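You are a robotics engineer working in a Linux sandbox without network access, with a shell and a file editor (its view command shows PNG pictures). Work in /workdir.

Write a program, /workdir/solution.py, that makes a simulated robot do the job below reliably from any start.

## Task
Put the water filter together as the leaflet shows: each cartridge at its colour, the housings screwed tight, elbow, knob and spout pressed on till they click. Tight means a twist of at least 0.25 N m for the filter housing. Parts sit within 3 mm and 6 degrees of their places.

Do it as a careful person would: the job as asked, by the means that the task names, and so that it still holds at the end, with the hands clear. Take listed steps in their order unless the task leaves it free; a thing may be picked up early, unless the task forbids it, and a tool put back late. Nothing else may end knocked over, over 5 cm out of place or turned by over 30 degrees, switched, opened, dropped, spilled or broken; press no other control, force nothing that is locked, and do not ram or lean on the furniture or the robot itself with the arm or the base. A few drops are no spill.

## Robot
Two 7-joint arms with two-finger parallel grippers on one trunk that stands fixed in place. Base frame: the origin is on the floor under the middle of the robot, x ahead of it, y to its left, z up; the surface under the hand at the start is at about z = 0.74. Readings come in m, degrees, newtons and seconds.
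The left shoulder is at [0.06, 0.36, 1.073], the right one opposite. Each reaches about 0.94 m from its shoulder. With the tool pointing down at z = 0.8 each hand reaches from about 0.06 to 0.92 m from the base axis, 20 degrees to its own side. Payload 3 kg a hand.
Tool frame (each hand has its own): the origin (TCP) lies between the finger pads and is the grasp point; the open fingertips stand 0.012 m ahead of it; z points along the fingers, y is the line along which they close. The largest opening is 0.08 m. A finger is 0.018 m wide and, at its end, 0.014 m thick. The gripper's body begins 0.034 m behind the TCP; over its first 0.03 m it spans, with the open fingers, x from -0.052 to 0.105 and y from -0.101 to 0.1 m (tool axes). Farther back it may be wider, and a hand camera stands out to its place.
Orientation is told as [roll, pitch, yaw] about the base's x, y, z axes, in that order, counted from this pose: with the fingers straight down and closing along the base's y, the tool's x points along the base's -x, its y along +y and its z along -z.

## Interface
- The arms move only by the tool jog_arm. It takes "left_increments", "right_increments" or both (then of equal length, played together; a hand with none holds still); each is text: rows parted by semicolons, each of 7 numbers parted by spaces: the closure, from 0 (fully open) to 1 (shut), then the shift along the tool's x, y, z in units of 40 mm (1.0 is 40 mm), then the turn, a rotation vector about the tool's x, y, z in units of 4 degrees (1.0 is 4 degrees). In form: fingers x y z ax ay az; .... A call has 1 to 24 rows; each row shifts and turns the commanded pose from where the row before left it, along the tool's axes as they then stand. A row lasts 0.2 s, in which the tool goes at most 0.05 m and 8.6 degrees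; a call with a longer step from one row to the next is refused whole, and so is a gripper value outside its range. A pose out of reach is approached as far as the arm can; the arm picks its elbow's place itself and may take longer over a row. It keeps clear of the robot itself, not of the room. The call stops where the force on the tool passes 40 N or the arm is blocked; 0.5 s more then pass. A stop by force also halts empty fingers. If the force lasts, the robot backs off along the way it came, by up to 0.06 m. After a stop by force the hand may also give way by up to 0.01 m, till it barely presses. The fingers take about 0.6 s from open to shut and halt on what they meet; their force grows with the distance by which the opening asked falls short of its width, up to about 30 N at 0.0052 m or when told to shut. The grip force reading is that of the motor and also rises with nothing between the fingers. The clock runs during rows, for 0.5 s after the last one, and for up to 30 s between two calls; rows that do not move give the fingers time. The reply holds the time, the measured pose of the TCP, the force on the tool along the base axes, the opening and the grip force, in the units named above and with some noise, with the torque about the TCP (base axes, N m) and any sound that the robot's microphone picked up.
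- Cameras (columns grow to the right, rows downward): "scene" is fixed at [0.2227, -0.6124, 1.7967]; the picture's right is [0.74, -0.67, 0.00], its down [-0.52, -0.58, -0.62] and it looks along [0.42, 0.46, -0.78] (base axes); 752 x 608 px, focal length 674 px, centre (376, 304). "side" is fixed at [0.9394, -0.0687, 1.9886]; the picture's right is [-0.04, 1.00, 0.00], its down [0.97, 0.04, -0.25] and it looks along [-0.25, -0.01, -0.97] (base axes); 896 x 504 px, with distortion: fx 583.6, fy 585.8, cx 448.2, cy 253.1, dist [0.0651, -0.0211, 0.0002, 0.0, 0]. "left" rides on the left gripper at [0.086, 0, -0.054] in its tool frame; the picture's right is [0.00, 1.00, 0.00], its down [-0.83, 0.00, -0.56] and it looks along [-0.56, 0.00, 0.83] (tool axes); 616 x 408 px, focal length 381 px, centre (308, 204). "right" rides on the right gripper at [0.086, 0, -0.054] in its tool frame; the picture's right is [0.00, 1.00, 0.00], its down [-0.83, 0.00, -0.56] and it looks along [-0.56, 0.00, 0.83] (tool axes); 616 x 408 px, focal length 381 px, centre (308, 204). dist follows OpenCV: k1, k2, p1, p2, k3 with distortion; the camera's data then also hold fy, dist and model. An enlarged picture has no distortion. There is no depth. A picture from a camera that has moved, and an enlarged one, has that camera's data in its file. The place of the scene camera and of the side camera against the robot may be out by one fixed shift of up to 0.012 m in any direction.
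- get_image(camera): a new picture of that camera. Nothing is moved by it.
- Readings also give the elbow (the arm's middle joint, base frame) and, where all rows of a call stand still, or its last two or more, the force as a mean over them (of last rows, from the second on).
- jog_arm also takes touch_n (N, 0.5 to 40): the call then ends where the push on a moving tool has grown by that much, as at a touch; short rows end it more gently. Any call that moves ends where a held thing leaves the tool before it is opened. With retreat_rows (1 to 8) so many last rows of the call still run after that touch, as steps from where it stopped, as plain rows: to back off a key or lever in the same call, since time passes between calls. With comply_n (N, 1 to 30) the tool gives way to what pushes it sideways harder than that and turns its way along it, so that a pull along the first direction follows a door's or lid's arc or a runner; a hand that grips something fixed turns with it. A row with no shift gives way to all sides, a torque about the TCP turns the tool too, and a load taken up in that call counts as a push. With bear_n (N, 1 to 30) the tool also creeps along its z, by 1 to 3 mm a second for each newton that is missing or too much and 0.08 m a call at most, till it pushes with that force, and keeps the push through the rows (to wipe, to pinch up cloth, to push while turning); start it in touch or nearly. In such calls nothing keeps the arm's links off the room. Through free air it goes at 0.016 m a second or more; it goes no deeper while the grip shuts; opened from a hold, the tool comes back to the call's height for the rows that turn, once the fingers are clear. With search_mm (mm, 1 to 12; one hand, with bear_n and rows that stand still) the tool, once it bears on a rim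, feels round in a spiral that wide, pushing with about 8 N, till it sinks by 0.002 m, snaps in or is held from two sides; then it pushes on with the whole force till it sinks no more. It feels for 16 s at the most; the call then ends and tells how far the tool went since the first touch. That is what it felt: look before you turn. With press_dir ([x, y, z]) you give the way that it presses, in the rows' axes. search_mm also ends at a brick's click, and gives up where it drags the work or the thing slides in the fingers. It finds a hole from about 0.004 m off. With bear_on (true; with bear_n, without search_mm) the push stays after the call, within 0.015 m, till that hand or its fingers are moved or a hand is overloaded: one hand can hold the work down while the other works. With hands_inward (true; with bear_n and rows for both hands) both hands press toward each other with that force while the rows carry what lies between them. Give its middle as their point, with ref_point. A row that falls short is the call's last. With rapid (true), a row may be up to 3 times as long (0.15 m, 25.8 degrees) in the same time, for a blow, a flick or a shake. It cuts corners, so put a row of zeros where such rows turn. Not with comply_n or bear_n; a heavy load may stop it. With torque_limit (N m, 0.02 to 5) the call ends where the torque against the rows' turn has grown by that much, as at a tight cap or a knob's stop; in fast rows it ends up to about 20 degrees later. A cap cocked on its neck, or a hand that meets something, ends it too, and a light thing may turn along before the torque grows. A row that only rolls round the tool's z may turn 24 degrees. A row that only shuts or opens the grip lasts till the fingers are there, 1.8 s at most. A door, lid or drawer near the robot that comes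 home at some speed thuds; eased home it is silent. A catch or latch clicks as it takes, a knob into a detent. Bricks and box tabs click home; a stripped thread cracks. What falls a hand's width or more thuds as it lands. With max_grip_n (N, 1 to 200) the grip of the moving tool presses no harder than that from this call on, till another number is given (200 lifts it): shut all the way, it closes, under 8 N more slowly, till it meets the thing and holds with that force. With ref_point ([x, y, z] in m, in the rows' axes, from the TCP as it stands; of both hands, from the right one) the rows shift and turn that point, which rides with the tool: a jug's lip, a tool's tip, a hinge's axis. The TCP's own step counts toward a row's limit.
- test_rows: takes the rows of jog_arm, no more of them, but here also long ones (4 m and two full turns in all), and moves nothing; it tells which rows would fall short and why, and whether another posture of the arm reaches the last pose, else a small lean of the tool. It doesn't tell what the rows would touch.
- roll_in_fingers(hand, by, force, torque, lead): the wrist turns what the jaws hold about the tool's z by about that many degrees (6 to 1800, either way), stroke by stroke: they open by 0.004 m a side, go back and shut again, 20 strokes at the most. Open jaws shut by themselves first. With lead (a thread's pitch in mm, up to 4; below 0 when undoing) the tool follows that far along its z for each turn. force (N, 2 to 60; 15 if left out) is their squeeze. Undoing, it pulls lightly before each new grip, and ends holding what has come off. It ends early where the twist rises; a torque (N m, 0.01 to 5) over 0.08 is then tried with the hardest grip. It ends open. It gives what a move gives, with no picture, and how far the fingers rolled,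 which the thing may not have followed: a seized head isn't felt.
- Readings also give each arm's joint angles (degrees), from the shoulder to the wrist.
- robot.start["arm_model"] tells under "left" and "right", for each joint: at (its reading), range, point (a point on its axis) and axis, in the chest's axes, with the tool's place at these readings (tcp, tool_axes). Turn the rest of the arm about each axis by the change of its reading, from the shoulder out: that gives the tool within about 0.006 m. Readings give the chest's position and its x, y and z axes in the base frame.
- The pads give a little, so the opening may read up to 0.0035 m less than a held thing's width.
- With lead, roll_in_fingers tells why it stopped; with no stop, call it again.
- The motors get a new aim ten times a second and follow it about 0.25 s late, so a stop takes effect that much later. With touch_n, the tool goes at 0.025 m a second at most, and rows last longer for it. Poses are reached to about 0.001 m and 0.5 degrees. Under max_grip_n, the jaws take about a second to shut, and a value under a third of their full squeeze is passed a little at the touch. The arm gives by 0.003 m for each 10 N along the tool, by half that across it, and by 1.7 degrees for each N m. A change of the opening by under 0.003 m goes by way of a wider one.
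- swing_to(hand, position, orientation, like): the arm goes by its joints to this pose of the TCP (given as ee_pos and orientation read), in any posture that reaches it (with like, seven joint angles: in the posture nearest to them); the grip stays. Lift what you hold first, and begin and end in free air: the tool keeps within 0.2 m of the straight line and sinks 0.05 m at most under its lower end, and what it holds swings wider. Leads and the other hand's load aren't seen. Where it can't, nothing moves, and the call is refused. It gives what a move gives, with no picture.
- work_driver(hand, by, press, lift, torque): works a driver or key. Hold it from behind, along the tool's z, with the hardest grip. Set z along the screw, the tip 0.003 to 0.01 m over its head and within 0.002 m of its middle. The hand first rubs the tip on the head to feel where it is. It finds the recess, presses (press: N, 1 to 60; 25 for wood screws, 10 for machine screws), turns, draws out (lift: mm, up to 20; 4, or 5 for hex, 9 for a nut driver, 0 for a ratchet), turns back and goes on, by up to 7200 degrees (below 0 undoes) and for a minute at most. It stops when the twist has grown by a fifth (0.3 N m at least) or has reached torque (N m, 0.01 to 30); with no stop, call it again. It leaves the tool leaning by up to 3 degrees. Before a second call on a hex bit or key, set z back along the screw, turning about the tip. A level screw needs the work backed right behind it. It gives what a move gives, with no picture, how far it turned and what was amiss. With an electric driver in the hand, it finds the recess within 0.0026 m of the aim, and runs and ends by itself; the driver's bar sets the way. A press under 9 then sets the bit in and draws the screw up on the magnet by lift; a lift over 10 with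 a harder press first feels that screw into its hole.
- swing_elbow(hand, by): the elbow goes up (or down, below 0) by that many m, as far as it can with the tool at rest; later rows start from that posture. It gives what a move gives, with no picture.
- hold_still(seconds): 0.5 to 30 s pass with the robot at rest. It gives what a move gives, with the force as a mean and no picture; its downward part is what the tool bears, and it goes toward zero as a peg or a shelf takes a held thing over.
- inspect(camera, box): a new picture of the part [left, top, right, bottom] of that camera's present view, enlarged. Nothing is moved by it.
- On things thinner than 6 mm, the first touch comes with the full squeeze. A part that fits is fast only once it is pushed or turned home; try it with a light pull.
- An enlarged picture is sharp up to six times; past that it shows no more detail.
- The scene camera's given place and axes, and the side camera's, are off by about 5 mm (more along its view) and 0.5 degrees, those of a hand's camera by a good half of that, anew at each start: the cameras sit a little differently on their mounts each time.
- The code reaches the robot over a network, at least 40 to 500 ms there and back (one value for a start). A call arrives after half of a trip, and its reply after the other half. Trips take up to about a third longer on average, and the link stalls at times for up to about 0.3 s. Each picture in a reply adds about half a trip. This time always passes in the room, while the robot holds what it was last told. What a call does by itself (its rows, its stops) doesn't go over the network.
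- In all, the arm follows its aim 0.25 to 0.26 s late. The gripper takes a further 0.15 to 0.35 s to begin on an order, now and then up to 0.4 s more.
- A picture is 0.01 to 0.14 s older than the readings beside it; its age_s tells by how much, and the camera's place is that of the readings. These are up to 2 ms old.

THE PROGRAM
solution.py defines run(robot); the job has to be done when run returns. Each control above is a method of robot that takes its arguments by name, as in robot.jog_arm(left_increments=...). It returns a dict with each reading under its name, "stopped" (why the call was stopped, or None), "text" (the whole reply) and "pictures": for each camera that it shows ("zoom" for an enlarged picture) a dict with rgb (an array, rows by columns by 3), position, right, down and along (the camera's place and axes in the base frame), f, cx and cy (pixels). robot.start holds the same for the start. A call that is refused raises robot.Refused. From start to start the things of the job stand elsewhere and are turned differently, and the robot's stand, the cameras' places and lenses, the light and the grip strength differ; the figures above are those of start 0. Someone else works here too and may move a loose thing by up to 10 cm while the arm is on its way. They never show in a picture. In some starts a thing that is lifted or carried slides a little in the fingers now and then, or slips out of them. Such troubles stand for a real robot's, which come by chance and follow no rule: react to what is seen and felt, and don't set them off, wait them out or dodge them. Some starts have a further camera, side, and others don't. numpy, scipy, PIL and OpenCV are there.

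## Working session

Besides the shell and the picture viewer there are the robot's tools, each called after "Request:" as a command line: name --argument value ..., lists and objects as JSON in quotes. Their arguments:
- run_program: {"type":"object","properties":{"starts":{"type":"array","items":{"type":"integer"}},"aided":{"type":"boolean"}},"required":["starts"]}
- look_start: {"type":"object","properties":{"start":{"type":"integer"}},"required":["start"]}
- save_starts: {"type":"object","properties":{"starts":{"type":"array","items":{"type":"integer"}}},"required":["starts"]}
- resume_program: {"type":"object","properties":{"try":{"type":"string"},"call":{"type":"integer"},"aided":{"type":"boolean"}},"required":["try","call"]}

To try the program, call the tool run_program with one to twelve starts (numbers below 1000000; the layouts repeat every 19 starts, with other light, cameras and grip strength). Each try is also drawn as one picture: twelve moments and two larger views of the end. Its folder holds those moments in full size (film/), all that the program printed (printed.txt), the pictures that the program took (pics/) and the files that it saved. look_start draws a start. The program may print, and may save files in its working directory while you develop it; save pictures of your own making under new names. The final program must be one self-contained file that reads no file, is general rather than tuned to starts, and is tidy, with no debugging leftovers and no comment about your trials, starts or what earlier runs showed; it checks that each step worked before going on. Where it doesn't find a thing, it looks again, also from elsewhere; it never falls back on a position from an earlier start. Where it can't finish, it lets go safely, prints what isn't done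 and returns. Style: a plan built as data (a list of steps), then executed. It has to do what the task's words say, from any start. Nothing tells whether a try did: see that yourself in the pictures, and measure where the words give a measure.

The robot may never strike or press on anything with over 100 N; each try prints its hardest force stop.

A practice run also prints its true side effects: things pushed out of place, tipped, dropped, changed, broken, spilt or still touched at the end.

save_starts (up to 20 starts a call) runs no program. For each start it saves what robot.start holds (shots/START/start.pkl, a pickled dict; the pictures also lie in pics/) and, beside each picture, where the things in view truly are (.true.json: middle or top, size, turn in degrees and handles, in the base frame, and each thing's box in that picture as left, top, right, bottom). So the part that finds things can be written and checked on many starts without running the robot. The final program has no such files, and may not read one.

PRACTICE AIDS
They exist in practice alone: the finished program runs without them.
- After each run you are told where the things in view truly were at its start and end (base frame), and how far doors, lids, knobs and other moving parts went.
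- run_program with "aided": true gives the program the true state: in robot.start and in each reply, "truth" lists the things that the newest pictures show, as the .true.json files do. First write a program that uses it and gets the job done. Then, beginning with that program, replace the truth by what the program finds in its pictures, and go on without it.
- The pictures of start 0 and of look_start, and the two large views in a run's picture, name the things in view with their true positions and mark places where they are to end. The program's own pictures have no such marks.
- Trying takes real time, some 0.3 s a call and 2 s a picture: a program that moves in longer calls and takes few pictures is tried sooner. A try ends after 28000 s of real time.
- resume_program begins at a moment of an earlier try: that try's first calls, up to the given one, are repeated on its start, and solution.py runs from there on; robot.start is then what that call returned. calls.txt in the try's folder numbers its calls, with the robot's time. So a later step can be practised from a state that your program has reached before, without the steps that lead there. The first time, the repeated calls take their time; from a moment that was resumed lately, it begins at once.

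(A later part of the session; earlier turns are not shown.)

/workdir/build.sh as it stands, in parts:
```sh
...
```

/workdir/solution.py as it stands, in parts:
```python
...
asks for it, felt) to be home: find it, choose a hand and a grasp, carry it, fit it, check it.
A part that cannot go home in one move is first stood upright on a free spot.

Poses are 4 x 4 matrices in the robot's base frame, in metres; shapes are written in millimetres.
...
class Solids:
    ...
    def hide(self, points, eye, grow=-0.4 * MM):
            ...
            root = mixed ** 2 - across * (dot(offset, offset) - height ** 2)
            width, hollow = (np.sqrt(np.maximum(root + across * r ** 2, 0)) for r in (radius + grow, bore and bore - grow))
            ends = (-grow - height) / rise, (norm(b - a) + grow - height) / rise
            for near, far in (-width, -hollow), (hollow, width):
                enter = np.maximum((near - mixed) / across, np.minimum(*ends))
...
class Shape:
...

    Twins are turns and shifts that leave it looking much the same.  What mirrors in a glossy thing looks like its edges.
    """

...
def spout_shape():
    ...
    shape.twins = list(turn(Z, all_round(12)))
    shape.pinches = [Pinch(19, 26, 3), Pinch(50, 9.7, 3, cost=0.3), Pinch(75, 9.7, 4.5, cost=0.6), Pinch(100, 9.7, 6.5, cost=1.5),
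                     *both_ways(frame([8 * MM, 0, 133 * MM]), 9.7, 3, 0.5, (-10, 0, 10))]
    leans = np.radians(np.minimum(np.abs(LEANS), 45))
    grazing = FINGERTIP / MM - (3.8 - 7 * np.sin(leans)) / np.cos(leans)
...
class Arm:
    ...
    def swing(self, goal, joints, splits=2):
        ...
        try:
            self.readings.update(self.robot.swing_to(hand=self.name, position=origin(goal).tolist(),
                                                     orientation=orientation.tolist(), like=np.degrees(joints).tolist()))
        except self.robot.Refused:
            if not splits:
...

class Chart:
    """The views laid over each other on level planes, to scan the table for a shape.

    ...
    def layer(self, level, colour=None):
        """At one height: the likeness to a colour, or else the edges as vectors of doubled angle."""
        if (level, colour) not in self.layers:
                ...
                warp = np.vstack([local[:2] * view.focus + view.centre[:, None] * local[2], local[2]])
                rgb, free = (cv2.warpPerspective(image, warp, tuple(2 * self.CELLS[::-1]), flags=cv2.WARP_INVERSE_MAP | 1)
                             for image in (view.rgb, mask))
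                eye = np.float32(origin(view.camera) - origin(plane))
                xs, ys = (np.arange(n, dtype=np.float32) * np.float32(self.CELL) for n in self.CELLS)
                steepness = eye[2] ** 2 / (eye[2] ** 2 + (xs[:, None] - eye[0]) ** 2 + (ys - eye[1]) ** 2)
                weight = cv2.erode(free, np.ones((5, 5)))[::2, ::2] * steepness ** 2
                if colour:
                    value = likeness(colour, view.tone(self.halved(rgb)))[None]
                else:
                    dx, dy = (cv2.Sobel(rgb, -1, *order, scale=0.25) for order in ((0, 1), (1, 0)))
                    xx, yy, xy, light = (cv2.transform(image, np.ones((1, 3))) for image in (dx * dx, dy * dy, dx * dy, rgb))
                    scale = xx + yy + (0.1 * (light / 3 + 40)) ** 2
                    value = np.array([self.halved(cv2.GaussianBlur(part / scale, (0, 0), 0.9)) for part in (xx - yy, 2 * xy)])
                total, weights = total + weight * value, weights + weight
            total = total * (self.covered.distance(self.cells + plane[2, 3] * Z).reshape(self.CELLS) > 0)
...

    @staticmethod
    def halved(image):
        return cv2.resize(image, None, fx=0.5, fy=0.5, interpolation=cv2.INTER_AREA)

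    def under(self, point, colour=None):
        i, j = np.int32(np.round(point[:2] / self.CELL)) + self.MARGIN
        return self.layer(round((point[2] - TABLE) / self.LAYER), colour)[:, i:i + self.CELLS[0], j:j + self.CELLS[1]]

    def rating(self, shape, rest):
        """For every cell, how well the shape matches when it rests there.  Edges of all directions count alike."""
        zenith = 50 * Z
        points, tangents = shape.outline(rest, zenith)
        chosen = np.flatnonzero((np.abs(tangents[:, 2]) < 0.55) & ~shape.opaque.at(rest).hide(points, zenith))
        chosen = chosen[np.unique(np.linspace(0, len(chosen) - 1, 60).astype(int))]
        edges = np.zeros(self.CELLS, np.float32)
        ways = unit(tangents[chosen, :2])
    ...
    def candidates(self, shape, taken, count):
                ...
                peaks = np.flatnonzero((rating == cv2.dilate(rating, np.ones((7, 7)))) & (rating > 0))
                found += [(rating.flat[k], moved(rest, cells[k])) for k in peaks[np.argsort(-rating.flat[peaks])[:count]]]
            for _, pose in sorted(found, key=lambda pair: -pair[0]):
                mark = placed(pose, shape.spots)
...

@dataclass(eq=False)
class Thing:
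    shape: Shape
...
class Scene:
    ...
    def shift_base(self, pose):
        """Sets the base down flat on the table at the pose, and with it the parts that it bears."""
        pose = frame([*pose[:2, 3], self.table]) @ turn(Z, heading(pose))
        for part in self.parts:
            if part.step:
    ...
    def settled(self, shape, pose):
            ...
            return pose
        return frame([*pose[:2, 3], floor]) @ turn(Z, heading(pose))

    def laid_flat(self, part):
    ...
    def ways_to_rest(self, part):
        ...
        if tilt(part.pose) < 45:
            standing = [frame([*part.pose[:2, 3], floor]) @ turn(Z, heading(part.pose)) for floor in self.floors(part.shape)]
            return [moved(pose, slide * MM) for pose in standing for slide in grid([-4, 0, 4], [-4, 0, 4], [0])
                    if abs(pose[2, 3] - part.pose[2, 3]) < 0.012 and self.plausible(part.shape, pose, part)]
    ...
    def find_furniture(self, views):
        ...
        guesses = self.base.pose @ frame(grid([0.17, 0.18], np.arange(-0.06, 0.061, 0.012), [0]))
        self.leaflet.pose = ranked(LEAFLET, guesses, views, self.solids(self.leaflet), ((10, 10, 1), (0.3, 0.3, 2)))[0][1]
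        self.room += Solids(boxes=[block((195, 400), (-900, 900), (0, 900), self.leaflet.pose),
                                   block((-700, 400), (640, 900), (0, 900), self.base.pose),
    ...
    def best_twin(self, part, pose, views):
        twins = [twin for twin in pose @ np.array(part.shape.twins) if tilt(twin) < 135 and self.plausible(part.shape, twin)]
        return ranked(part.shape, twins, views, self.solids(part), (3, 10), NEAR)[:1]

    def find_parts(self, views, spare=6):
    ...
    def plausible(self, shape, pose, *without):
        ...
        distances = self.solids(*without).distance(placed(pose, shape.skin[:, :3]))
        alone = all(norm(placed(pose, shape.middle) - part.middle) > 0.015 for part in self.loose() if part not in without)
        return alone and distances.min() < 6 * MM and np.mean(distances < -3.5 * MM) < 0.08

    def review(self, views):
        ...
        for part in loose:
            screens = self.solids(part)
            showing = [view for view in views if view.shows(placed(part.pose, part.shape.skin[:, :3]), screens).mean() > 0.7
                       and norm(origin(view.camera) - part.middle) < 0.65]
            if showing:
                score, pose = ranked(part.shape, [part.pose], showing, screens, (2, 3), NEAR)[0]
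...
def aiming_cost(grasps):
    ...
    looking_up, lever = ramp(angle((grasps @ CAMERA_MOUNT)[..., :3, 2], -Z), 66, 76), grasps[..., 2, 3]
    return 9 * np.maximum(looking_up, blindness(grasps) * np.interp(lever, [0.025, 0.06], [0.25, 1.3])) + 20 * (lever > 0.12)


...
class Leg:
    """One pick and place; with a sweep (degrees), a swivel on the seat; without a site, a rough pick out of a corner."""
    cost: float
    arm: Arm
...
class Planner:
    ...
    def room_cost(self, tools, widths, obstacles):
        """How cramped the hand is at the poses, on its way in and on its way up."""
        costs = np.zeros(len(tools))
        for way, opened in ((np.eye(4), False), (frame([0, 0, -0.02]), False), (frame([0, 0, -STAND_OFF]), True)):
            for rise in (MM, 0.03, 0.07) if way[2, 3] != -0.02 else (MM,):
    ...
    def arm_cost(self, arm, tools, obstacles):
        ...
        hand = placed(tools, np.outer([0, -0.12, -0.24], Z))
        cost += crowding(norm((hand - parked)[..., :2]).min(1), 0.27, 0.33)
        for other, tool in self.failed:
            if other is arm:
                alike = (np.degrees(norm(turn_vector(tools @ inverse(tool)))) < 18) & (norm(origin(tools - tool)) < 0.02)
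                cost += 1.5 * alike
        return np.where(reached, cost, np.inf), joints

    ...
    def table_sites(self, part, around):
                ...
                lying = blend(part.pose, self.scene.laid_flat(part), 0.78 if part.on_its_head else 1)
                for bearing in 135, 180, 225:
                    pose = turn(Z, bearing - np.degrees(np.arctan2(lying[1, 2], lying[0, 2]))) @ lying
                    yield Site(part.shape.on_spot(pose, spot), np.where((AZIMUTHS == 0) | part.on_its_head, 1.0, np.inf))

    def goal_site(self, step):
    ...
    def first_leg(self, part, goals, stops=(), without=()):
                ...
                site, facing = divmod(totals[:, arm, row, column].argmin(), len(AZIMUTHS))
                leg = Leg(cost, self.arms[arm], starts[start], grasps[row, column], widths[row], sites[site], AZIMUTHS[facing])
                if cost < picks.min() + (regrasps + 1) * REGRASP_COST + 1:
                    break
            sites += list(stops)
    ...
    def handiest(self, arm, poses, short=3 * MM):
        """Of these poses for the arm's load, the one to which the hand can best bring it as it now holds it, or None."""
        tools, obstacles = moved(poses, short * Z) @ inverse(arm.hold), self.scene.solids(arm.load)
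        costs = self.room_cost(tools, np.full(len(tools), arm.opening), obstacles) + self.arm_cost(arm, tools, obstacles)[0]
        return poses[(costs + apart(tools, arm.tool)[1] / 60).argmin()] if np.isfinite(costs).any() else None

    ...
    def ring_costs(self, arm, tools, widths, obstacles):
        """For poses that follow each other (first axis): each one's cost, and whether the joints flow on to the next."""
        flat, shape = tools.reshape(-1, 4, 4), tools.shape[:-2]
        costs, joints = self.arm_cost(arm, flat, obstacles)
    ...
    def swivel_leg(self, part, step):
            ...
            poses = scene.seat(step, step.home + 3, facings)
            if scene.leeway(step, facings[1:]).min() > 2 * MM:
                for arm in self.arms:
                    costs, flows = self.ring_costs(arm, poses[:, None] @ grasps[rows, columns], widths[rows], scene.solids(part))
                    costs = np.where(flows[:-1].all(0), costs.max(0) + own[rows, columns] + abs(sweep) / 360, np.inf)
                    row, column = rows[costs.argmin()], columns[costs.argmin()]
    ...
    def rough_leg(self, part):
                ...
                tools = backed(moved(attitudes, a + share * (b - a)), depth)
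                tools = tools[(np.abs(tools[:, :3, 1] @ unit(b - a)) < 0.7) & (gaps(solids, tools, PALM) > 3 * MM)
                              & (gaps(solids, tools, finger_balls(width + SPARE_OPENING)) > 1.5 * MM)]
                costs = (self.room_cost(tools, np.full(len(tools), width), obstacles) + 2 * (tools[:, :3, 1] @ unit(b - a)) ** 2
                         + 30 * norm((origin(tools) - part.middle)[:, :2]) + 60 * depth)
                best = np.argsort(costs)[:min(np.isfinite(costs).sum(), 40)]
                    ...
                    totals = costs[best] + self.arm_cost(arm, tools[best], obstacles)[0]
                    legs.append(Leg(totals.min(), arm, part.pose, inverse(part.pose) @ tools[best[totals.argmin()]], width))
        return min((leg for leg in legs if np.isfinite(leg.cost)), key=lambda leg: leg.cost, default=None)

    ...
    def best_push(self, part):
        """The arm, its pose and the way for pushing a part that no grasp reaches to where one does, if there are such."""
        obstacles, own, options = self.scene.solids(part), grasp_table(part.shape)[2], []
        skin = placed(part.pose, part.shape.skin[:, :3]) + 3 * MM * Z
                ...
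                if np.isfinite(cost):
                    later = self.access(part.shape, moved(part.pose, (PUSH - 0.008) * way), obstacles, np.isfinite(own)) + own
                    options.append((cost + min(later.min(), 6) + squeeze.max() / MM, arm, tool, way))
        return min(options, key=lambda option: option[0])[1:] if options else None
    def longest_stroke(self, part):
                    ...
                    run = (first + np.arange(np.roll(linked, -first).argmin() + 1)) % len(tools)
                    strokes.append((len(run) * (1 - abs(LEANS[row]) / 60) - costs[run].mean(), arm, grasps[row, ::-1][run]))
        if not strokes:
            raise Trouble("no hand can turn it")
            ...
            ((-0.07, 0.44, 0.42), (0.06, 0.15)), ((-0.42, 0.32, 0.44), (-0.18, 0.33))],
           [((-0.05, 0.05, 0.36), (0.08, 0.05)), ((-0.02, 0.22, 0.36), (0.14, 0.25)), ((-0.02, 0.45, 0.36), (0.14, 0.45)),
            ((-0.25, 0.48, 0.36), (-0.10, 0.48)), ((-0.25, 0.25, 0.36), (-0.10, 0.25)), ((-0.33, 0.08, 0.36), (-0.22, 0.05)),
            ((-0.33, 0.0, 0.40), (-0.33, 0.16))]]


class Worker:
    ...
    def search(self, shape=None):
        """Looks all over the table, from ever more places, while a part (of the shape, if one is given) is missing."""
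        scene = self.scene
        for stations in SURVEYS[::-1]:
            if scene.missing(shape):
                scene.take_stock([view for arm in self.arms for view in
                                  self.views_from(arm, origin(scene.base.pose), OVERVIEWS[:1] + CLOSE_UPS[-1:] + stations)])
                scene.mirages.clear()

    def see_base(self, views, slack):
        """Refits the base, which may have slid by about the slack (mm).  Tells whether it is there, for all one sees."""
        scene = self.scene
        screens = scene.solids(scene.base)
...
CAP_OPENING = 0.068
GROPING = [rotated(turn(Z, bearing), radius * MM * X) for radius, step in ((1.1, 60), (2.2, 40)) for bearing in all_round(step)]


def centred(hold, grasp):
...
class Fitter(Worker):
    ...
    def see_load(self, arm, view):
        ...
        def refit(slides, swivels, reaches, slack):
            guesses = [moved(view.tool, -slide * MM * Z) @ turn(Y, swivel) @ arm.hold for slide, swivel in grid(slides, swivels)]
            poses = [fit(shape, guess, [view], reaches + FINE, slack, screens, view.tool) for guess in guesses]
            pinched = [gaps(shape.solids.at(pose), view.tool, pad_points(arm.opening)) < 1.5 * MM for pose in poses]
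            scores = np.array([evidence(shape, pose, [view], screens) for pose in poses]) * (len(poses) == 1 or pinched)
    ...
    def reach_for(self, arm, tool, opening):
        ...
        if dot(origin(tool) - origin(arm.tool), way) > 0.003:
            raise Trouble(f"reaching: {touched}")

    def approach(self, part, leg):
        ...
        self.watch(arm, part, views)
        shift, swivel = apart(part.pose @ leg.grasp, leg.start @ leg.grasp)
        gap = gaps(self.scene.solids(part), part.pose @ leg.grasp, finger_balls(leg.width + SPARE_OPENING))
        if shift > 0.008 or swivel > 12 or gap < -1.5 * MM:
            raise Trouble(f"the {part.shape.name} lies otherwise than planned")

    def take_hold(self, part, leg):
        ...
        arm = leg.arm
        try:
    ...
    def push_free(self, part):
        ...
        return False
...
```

View /workdir/view/k.png

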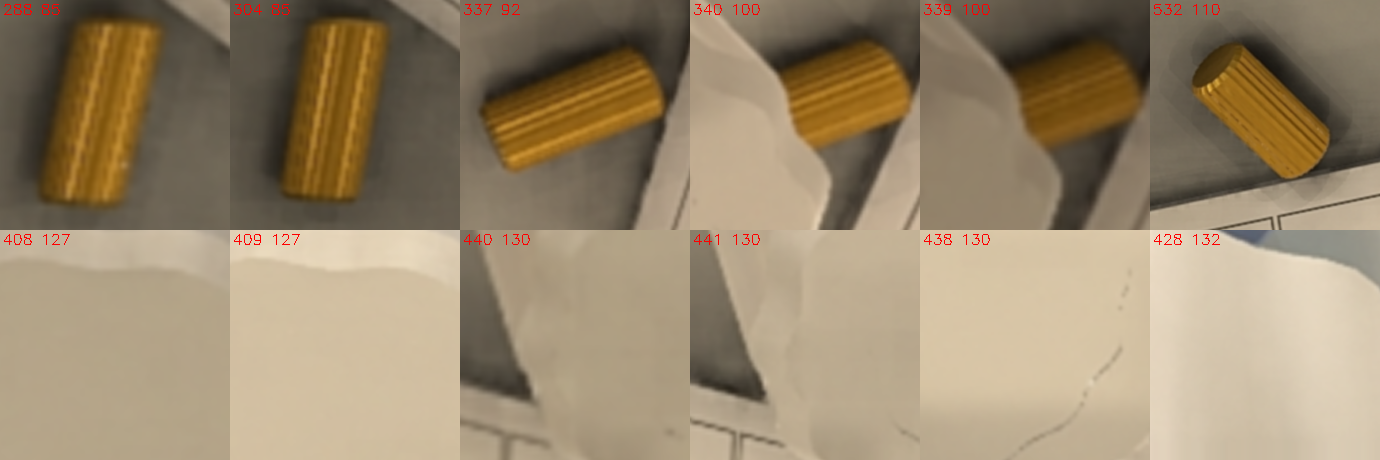

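```bash
cd /workdir/dev; export OMP_NUM_THREADS=1; ls ../view | head -80 | tr '\n' ' '; python - <<'EOF'
from lib import *
ims=[]
for name,col in (('025_start35','blue'),('024_start29','white'),('022_start14','black')):
    R=Run(name); k=0
    ev=[e for e in R.events if e['kind']=='watch' and R.fitter(e).scene.parts[e['part']].shape is CARTRIDGES[col]]
    for e in (ev[0],ev[1],ev[-2],ev[-1]):
        f=R.fitter(e,'after'); p=f.scene.parts[e['part']]
        if p.pose is None: continue
        v=R.view(f,e['after']['n']); pose=p.pose
        T=[t for t in e['truth'] if t['name']==NAMES[p.shape.name]]
        sc=120e-3/ (norm(origin(v.camera)-p.middle)/v.focus); s=350/sc
        im=overlay(v,[],s,(p.middle,350)); cv2.putText(im,f"{name[-2:]} {e['after']['n']} true tilt {T[0]['tilt'] if T else None}",(2,14),0,0.5,(255,0,0)); ims.append(im)
print(len(ims)); sheet(ims,'k.png',4)
EOF
```

```text
a.png k.png l.png m.png m0.png m1.png m10.png m11.png m12.png m13.png m14.png m15.png m16.png m17.png m18.png m2.png m3.png m4.png m5.png m6.png m7.png m8.png m9.png miss.png r.png s7.png scenes0.png scenes12.png scenes18.png scenes6.png top.png 12
```

View /workdir/view/k.png

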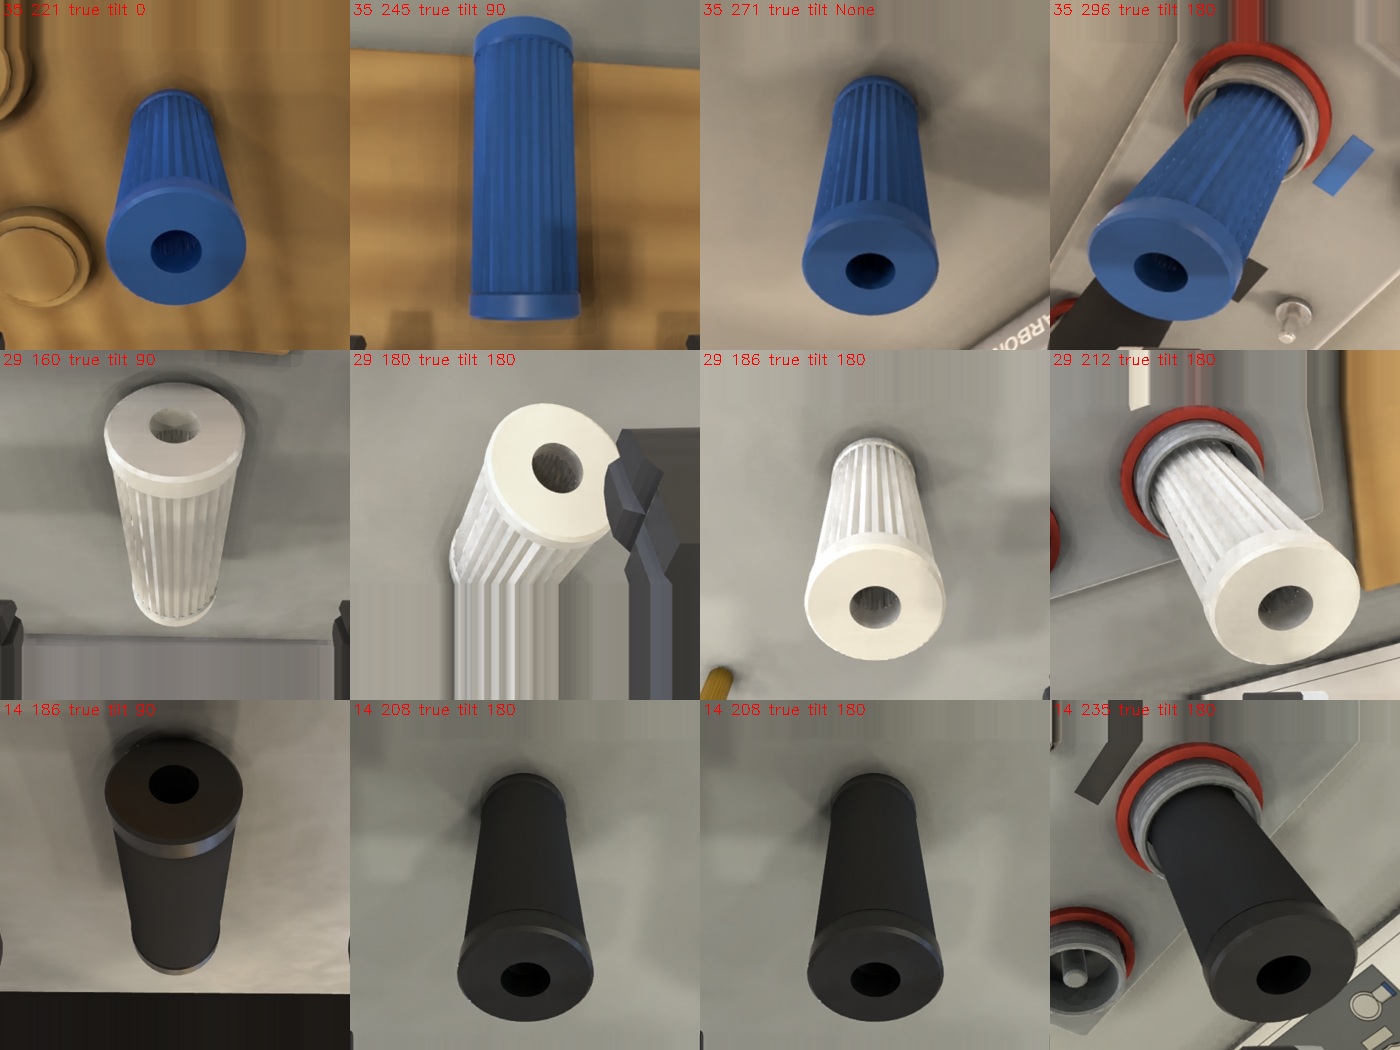

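```bash
cd /workdir/dev; cp -r ../src /tmp/src_before_tidy; python - <<'EOF'
from ed import sub
sub('10_geometry',[('''            width, hollow = (np.sqrt(np.maximum(root + across * r ** 2, 0)) for r in (radius + grow, bore and bore - grow))
''','''            width, hollow = (np.sqrt(np.maximum(root + across * r ** 2, 0))
                             for r in (radius + grow, bore and bore - grow))
'''),
('''A part that cannot go home in one move is first stood upright on a free spot.
''','''A part that cannot go home in one move is first stood up or turned round on a free spot.
A part that has been moved or has slipped is looked for again, and taken up where it now lies.
''')])
sub('20_shapes',[('''    Twins are turns and shifts that leave it looking much the same.  What mirrors in a glossy thing looks like its edges.
''','''    Twins are turns and shifts that leave it looking much the same.  A glossy thing's reflections look like edges.
'''),
('''    shape.pinches = [Pinch(19, 26, 3), Pinch(50, 9.7, 3, cost=0.3), Pinch(75, 9.7, 4.5, cost=0.6), Pinch(100, 9.7, 6.5, cost=1.5),
                     *both_ways(''','''    shape.pinches = [Pinch(19, 26, 3), Pinch(50, 9.7, 3, cost=0.3),
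                     Pinch(75, 9.7, 4.5, cost=0.6), Pinch(100, 9.7, 6.5, cost=1.5),
                     *both_ways(''')])
sub('30_arm',[('''            self.readings.update(self.robot.swing_to(hand=self.name, position=origin(goal).tolist(),
                                                     orientation=orientation.tolist(), like=np.degrees(joints).tolist()))
''','''            self.readings.update(self.robot.swing_to(hand=self.name, like=np.degrees(joints).tolist(),
                                                     position=origin(goal).tolist(), orientation=orientation.tolist()))
''')])
sub('40_vision',[('''                rgb, free = (cv2.warpPerspective(image, warp, tuple(2 * self.CELLS[::-1]), flags=cv2.WARP_INVERSE_MAP | 1)
                             for image in (view.rgb, mask))
''','''                rgb, free = (cv2.warpPerspective(image, warp, tuple(2 * self.CELLS[::-1]),
                                                 flags=cv2.WARP_INVERSE_MAP | cv2.INTER_LINEAR)
                             for image in (view.rgb, mask))
'''),
('''                if colour:
                    value = likeness(colour, view.tone(self.halved(rgb)))[None]
                else:
                    dx, dy = (cv2.Sobel(rgb, -1, *order, scale=0.25) for order in ((0, 1), (1, 0)))
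                    xx, yy, xy, light = (cv2.transform(image, np.ones((1, 3))) for image in (dx * dx, dy * dy, dx * dy, rgb))
                    scale = xx + yy + (0.1 * (light / 3 + 40)) ** 2
                    value = np.array([self.halved(cv2.GaussianBlur(part / scale, (0, 0), 0.9)) for part in (xx - yy, 2 * xy)])
''','''                value = likeness(colour, view.tone(halved(rgb)))[None] if colour else edge_field(rgb)
'''),
('''    @staticmethod
    def halved(image):
        return cv2.resize(image, None, fx=0.5, fy=0.5, interpolation=cv2.INTER_AREA)

''',''),
('''        """At one height: the likeness to a colour, or else the edges as vectors of doubled angle."""''','''        """At one height: the likeness to a colour, or else the edges."""'''),
('''class Chart:
''','''def halved(image):
    return cv2.resize(image, None, fx=0.5, fy=0.5, interpolation=cv2.INTER_AREA)


def edge_field(rgb):
    """The picture's edges at half its size, as vectors of doubled angle."""
    dx, dy = (cv2.Sobel(rgb, -1, *order, scale=0.25) for order in ((0, 1), (1, 0)))
    xx, yy, xy, light = (cv2.transform(image, np.ones((1, 3))) for image in (dx * dx, dy * dy, dx * dy, rgb))
    scale = xx + yy + (0.1 * (light / 3 + 40)) ** 2
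    return np.array([halved(cv2.GaussianBlur(part / scale, (0, 0), 0.9)) for part in (xx - yy, 2 * xy)])


class Chart:
'''),
('''                found += [(rating.flat[k], moved(rest, cells[k])) for k in peaks[np.argsort(-rating.flat[peaks])[:count]]]
''','''                highest = peaks[np.argsort(-rating.flat[peaks])[:count]]
                found += [(rating.flat[k], moved(rest, cells[k])) for k in highest]
''')])
sub('60_scene',[('''            standing = [frame([*part.pose[:2, 3], floor]) @ turn(Z, heading(part.pose)) for floor in self.floors(part.shape)]
''','''            standing = [upright_on(floor, part.pose) for floor in self.floors(part.shape)]
'''),
('''        return frame([*pose[:2, 3], floor]) @ turn(Z, heading(pose))
''','''        return upright_on(floor, pose)
'''),
('''        pose = frame([*pose[:2, 3], self.table]) @ turn(Z, heading(pose))
''','''        pose = upright_on(self.table, pose)
'''),
('''@dataclass(eq=False)
class Thing:''','''def upright_on(floor, pose):
    return frame([*pose[:2, 3], floor]) @ turn(Z, heading(pose))


@dataclass(eq=False)
class Thing:'''),
('''        self.leaflet.pose = ranked(LEAFLET, guesses, views, self.solids(self.leaflet), ((10, 10, 1), (0.3, 0.3, 2)))[0][1]
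''','''        found = ranked(LEAFLET, guesses, views, self.solids(self.leaflet), ((10, 10, 1), (0.3, 0.3, 2)))
        if not found:
            raise Trouble("the leaflet is not to be seen")
        self.leaflet.pose = found[0][1]
'''),
('''        twins = [twin for twin in pose @ np.array(part.shape.twins) if tilt(twin) < 135 and self.plausible(part.shape, twin)]
''','''        twins = [twin for twin in pose @ np.array(part.shape.twins)
                 if tilt(twin) < 135 and self.plausible(part.shape, twin)]
'''),
('''        alone = all(norm(placed(pose, shape.middle) - part.middle) > 0.015 for part in self.loose() if part not in without)
''','''        middle = placed(pose, shape.middle)
        alone = all(norm(middle - part.middle) > 0.015 for part in self.loose() if part not in without)
'''),
('''            screens = self.solids(part)
            showing = [view for view in views if view.shows(placed(part.pose, part.shape.skin[:, :3]), screens).mean() > 0.7
                       and norm(origin(view.camera) - part.middle) < 0.65]
''','''            screens, skin = self.solids(part), placed(part.pose, part.shape.skin[:, :3])
            showing = [view for view in views
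                       if view.shows(skin, screens).mean() > 0.7 and norm(origin(view.camera) - part.middle) < 0.65]
''')])
sub('70_planner',[('''    return 9 * np.maximum(looking_up, blindness(grasps) * np.interp(lever, [0.025, 0.06], [0.25, 1.3])) + 20 * (lever > 0.12)
''','''    unseen = blindness(grasps) * np.interp(lever, [0.025, 0.06], [0.25, 1.3])
    return 9 * np.maximum(looking_up, unseen) + 20 * (lever > 0.12)
'''),
('''    """One pick and place; with a sweep (degrees), a swivel on the seat; without a site, a rough pick out of a corner."""
''','''    """One pick and place.  With a sweep (degrees) it is a swivel on the seat; with no site, a pick out of a corner."""
'''),
('''        cost += crowding(norm((hand - parked)[..., :2]).min(1), 0.27, 0.33)
        for other, tool in self.failed:
            if other is arm:
                alike = (np.degrees(norm(turn_vector(tools @ inverse(tool)))) < 18) & (norm(origin(tools - tool)) < 0.02)
                cost += 1.5 * alike
''','''        cost += crowding(norm((hand - parked)[..., :2]).min(1), 0.27, 0.33)
        for other, tool in self.failed:
            if other is arm:
                shift, swivel = apart(tools, tool)
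                cost += 1.5 * ((shift < 0.02) & (swivel < 18))
'''),
('''                    yield Site(part.shape.on_spot(pose, spot), np.where((AZIMUTHS == 0) | part.on_its_head, 1.0, np.inf))
''','''                    yield Site(part.shape.on_spot(pose, spot), onward)
'''),
('''                for bearing in 135, 180, 225:
''','''                onward = np.where((AZIMUTHS == 0) | part.on_its_head, 1.0, np.inf)
                for bearing in 135, 180, 225:
'''),
('''                leg = Leg(cost, self.arms[arm], starts[start], grasps[row, column], widths[row], sites[site], AZIMUTHS[facing])
''','''                leg = Leg(cost, self.arms[arm], starts[start], grasps[row, column], widths[row],
                          sites[site], AZIMUTHS[facing])
'''),
('''        """Of these poses for the arm's load, the one to which the hand can best bring it as it now holds it, or None."""
''','''        """Of these poses for the arm's load, the one that the hand best reaches as it now holds it, or None."""
'''),
('''        costs = self.room_cost(tools, np.full(len(tools), arm.opening), obstacles) + self.arm_cost(arm, tools, obstacles)[0]
''','''        costs = self.room_cost(tools, arm.opening, obstacles) + self.arm_cost(arm, tools, obstacles)[0]
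'''),
('''        costs = np.zeros(len(tools))
        for way, opened''','''        costs, widths = np.zeros(len(tools)), np.broadcast_to(widths, len(tools))
        for way, opened'''),
('''        """For poses that follow each other (first axis): each one's cost, and whether the joints flow on to the next."""
''','''        """For poses that follow each other (first axis): each one's cost, and if the joints flow on to the next."""
'''),
('''                    costs, flows = self.ring_costs(arm, poses[:, None] @ grasps[rows, columns], widths[rows], scene.solids(part))
''','''                    costs, flows = self.ring_costs(arm, tools, widths[rows], scene.solids(part))
'''),
('''            if scene.leeway(step, facings[1:]).min() > 2 * MM:
''','''            tools = poses[:, None] @ grasps[rows, columns]
            if scene.leeway(step, facings[1:]).min() > 2 * MM:
'''),
('''                tools = tools[(np.abs(tools[:, :3, 1] @ unit(b - a)) < 0.7) & (gaps(solids, tools, PALM) > 3 * MM)
''','''                tools = tools[(np.abs(tools[:, :3, 1] @ unit(b - a)) < 0.7) & (gaps(solids, tools, PALM) > 3 * MM)
'''),
('''                costs = (self.room_cost(tools, np.full(len(tools), width), obstacles) + 2 * (tools[:, :3, 1] @ unit(b - a)) ** 2
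''','''                costs = (self.room_cost(tools, width, obstacles) + 2 * (tools[:, :3, 1] @ unit(b - a)) ** 2
'''),
('''                    legs.append(Leg(totals.min(), arm, part.pose, inverse(part.pose) @ tools[best[totals.argmin()]], width))
''','''                    grasp = inverse(part.pose) @ tools[best[totals.argmin()]]
                    legs.append(Leg(totals.min(), arm, part.pose, grasp, width))
'''),
('''        """The arm, its pose and the way for pushing a part that no grasp reaches to where one does, if there are such."""
''','''        """The arm, its pose and the way for pushing a part that no grasp reaches to where one does, or None."""
'''),
('''                    later = self.access(part.shape, moved(part.pose, (PUSH - 0.008) * way), obstacles, np.isfinite(own)) + own
''','''                    pushed = moved(part.pose, (PUSH - 0.008) * way)
                    later = self.access(part.shape, pushed, obstacles, np.isfinite(own)) + own
'''),
('''                    strokes.append((len(run) * (1 - abs(LEANS[row]) / 60) - costs[run].mean(), arm, grasps[row, ::-1][run]))
''','''                    worth = len(run) * (1 - abs(LEANS[row]) / 60) - costs[run].mean()
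                    strokes.append((worth, arm, grasps[row, ::-1][run]))
''')])
sub('80_worker',[('''           [((-0.05, 0.05, 0.36), (0.08, 0.05)), ((-0.02, 0.22, 0.36), (0.14, 0.25)), ((-0.02, 0.45, 0.36), (0.14, 0.45)),
            ((-0.25, 0.48, 0.36), (-0.10, 0.48)), ((-0.25, 0.25, 0.36), (-0.10, 0.25)), ((-0.33, 0.08, 0.36), (-0.22, 0.05)),
''','''           [((-0.05, 0.05, 0.36), (0.08, 0.05)), ((-0.02, 0.22, 0.36), (0.14, 0.25)),
            ((-0.02, 0.45, 0.36), (0.14, 0.45)), ((-0.25, 0.48, 0.36), (-0.10, 0.48)),
            ((-0.25, 0.25, 0.36), (-0.10, 0.25)), ((-0.33, 0.08, 0.36), (-0.22, 0.05)),
'''),
('''        """Looks all over the table, from ever more places, while a part (of the shape, if one is given) is missing."""
        scene = self.scene
        for stations in SURVEYS[::-1]:
            if scene.missing(shape):
                scene.take_stock([view for arm in self.arms for view in
                                  self.views_from(arm, origin(scene.base.pose), OVERVIEWS[:1] + CLOSE_UPS[-1:] + stations)])
''','''        """Looks all over the table, from ever more places, while a part (of the shape, if one is given) is missing."""
        scene = self.scene
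        for survey in SURVEYS[::-1]:
            if scene.missing(shape):
                centre, stations = origin(scene.base.pose), OVERVIEWS[:1] + CLOSE_UPS[-1:] + survey
                scene.take_stock([view for arm in self.arms for view in self.views_from(arm, centre, stations)])
'''),
('''        """Refits the base, which may have slid by about the slack (mm).  Tells whether it is there, for all one sees."""
''','''        """Refits the base, which may have slid by about the slack (mm).  Tells if it is there, for all one sees."""
''')])
sub('85_fitter',[('''GROPING = [rotated(turn(Z, bearing), radius * MM * X) for radius, step in ((1.1, 60), (2.2, 40)) for bearing in all_round(step)]
''','''GROPING = [rotated(turn(Z, bearing), radius * MM * X)
           for radius, step in ((1.1, 60), (2.2, 40)) for bearing in all_round(step)]
'''),
('''            guesses = [moved(view.tool, -slide * MM * Z) @ turn(Y, swivel) @ arm.hold for slide, swivel in grid(slides, swivels)]
''','''            guesses = [moved(view.tool, -slide * MM * Z) @ turn(Y, swivel) @ arm.hold
                       for slide, swivel in grid(slides, swivels)]
'''),
('''        """Closes the fingers on the part.  If they meet it too soon or otherwise than planned, it has to be found anew."""
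''','''        """Closes the fingers on the part.  If they meet it otherwise than planned, it has to be found anew."""
'''),
('''            self.check(arm, arm.go(moved(tool, 0.01 * Z), touch_n=5) or arm.steer(tool, Z, touch_n=5), "getting behind it")
''','''            touched = arm.go(moved(tool, 0.01 * Z), touch_n=5) or arm.steer(tool, Z, touch_n=5)
            self.check(arm, touched, "getting behind it")
'''),
('''            caught = arm.go(moved(aim, spread * offset + (arm.tool[2, 3] - aim[2, 3] + 2.5 * MM) * Z), rest=1, touch_n=7)
''','''            rise = arm.tool[2, 3] - aim[2, 3] + 2.5 * MM
            caught = arm.go(moved(aim, spread * offset + rise * Z), rest=1, touch_n=7)
'''),
('''            raise Trouble(f"reaching: {touched}")''','''            raise Trouble(f"reaching: {touched or 'the fingers are held back'}")'''),
('''        shift, swivel = apart(part.pose @ leg.grasp, leg.start @ leg.grasp)
        gap = gaps(self.scene.solids(part), part.pose @ leg.grasp, finger_balls(leg.width + SPARE_OPENING))
        if shift > 0.008 or swivel > 12 or gap < -1.5 * MM:
''','''        tool = part.pose @ leg.grasp
        shift, swivel = apart(tool, leg.start @ leg.grasp)
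        gap = gaps(self.scene.solids(part), tool, finger_balls(leg.width + SPARE_OPENING))
        if shift > 0.008 or swivel > 12 or gap < -1.5 * MM or not arm.linkage.solve(tool[None])[1][0]:
''')])
EOF
cd ..; awk 'length>120{print FILENAME": "FNR": "length}' src/*.py; ./build.sh final; cd dev; OMP_NUM_THREADS=1 python t_plan.py 7; grep -n "def \|^class " ../solution.py | awk '{print $3}' | sed 's/(.*//;s/://' | sort -u | while read n; do c=$(grep -c "\b$n\b" ../solution.py); [ $c -lt 2 ] && echo unused $n; done; cat t_head.py | head -40
```

```text
7 36s rin:l p0 a0 t5 r-30/-50 c0.5 | rin:l p0 a10 t7 r60/-30 c0.3 | rin:l p0 a10 t10 r-170/-40 c0.2 | whi:l p0 a0 t0 r-110/60 c0.0 | bla>stand:l p1 a-75 t15 r-103/-60 c5.4 | bla:l p0 a-10 t10 r-40/-30 c0.0 | blu:l p0 a0 t0 r-110/50 c0.0 | hou:r p0 a0 t0 r0/-150 c0.1 | hou:r p0 a0 t0 r100/130 c0.0 | elb>lie:r p1 a90 t7 r91/135 c6.0 | hou>lie:r p3 a-75 t17 r-36/134 c8.6 | hou:r p0 a30 t60 r135/150 c3.3 | str>stand:l p0 a0 t0 r160/-120 c6.9 | str:l p0 a30 t30 r130/-70 c0.8 | elb:l p1 a-75 t16 r-46/-170 c5.4 | kno:r p0 a30 t30 r150/10 c1.1 | spo>lie:r p2 a90 t3 r179/135 c15.0 | spo>seat:r p0 a-75 t19 r-45/-90 c8.8 | spo~90:r p5 a0 t0 r-0/90 c0.8
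unused 0,
unused __add__
unused b)
unused b,
unused by)
unused degrees)
unused depth)
unused distance)
unused grasp)
unused guesses,
unused least,
unused low,
unused points)
unused pose)
unused pose,
unused poses,
unused rotation)
unused tone)
unused vectors)
unused width,
unused xs,
unused ys,
from lib import *
for r in sys.argv[2:]:
    R=Run(r)
    for e in R.events:
        if e['kind']!='watch': continue
        n=e['after']['n']; e['before']['room']=([],e['before']['room'][1]); f=R.fitter(e); part=f.scene.parts[e['part']]
        if not part.shape.name.startswith(sys.argv[1]): continue
        v=R.view(f,n); m=max(i for i in range(n-8,n) if R.tape[i-1-R.off][0]=='inspect'); v0=R.view(f,m)
        T=[t for t in e['truth'] if t['name']==NAMES[part.shape.name]]
        if not T: continue
        t=min(T,key=lambda t:norm(part.middle-t['centre']))
        f.look=lambda *a:v; e0=(part.middle-t['centre'])*1e3; t0=time.time()
        try: f.watch(v.arm,part,[v0])
        except Trouble as t: print(r,n,e0,t); continue
        print(r[4:],n,e0,'->',(part.middle-t['centre'])*1e3,round(merit(part.shape,part.pose,[v0,v],f.scene.solids(part),False),2),f'{tilt(part.pose):.1f}',t['tilt'],f'z{part.pose[2,3]*1e3:.0f} {time.time()-t0:.1f}s')
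```

```bash
cd /workdir/dev; cat replay.py; python - <<'EOF'
import ast,re
s=open('/workdir/solution.py').read(); t=ast.parse(s)
names=[n.name for n in ast.walk(t) if isinstance(n,(ast.FunctionDef,ast.ClassDef))]+[x.id for n in t.body if isinstance(n,ast.Assign) for x in ast.walk(n.targets[0]) if isinstance(x,ast.Name)]+[a.asname or a.name for n in t.body if isinstance(n,(ast.Import,ast.ImportFrom)) for a in n.names]
print([n for n in set(names) if len(re.findall(r'\b'+n+r'\b',s))<2])
EOF
```

```text
import sys,os,pickle
run=sys.argv[1]; start,tape=pickle.load(open(f'/workdir/runs/{run}/tape.pkl','rb'))
os.makedirs('/tmp/rp',exist_ok=True); os.chdir('/tmp/rp'); open('log.txt','w')
class R:
    class Refused(Exception): pass
    def __init__(s): s.start=start; s.i=0
    def __getattr__(s,n):
        def f(**k):
            name,_,r=tape[s.i]; s.i+=1; assert name==n and s.i<int(sys.argv[2]),(s.i,name,n); return r
        return f
G={}; exec(open('/workdir/solution.py').read(),G); G['run'](R())
os.system(f'cp events.pkl /workdir/runs/{run}/')
['__add__']
```

```bash
cd /workdir/dev; export OMP_NUM_THREADS=1; cat > smoke.py <<'EOF'
import sys,pickle,traceback
run=sys.argv[1]; start,tape=pickle.load(open(f'/workdir/runs/{run}/tape.pkl','rb'))
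class R:
    class Refused(Exception): pass
    def __init__(s): s.start=start; s.i=0; s.diff=0
    def __getattr__(s,n):
        def f(**k):
            name,k0,r=tape[s.i]; s.i+=1; assert name==n,(s.i,name,n)
            if k!=k0: s.diff+=1
            return r
        return f
import glob
G={}; exec(''.join(open(f).read() for f in sorted(glob.glob('/workdir/src/*.py'))),G); r=R()
try: G['run'](r)
except Exception: print(traceback.format_exc()[-300:])
print(run,r.i,len(tape),'calls differing',r.diff)
EOF
python smoke.py 025_start49 & python smoke.py 025_start36; wait; cd ..; ./build.sh None None
```

```text
black cartridge at its colour: the black cartridge slipped out
2131, in carry
  File "<string>", line 2104, in put_on_table
  File "<string>", line 1774, in look
  File "/workdir/dev/smoke.py", line 8, in f
    name,k0,r=tape[s.i]; s.i+=1; assert name==n,(s.i,name,n)
                                        ^^^^^^^
AssertionError: (458, 'swing_to', 'get_image')

025_start36 458 747 calls differing 1
The water filter is put together.
025_start49 696 696 calls differing 0
```

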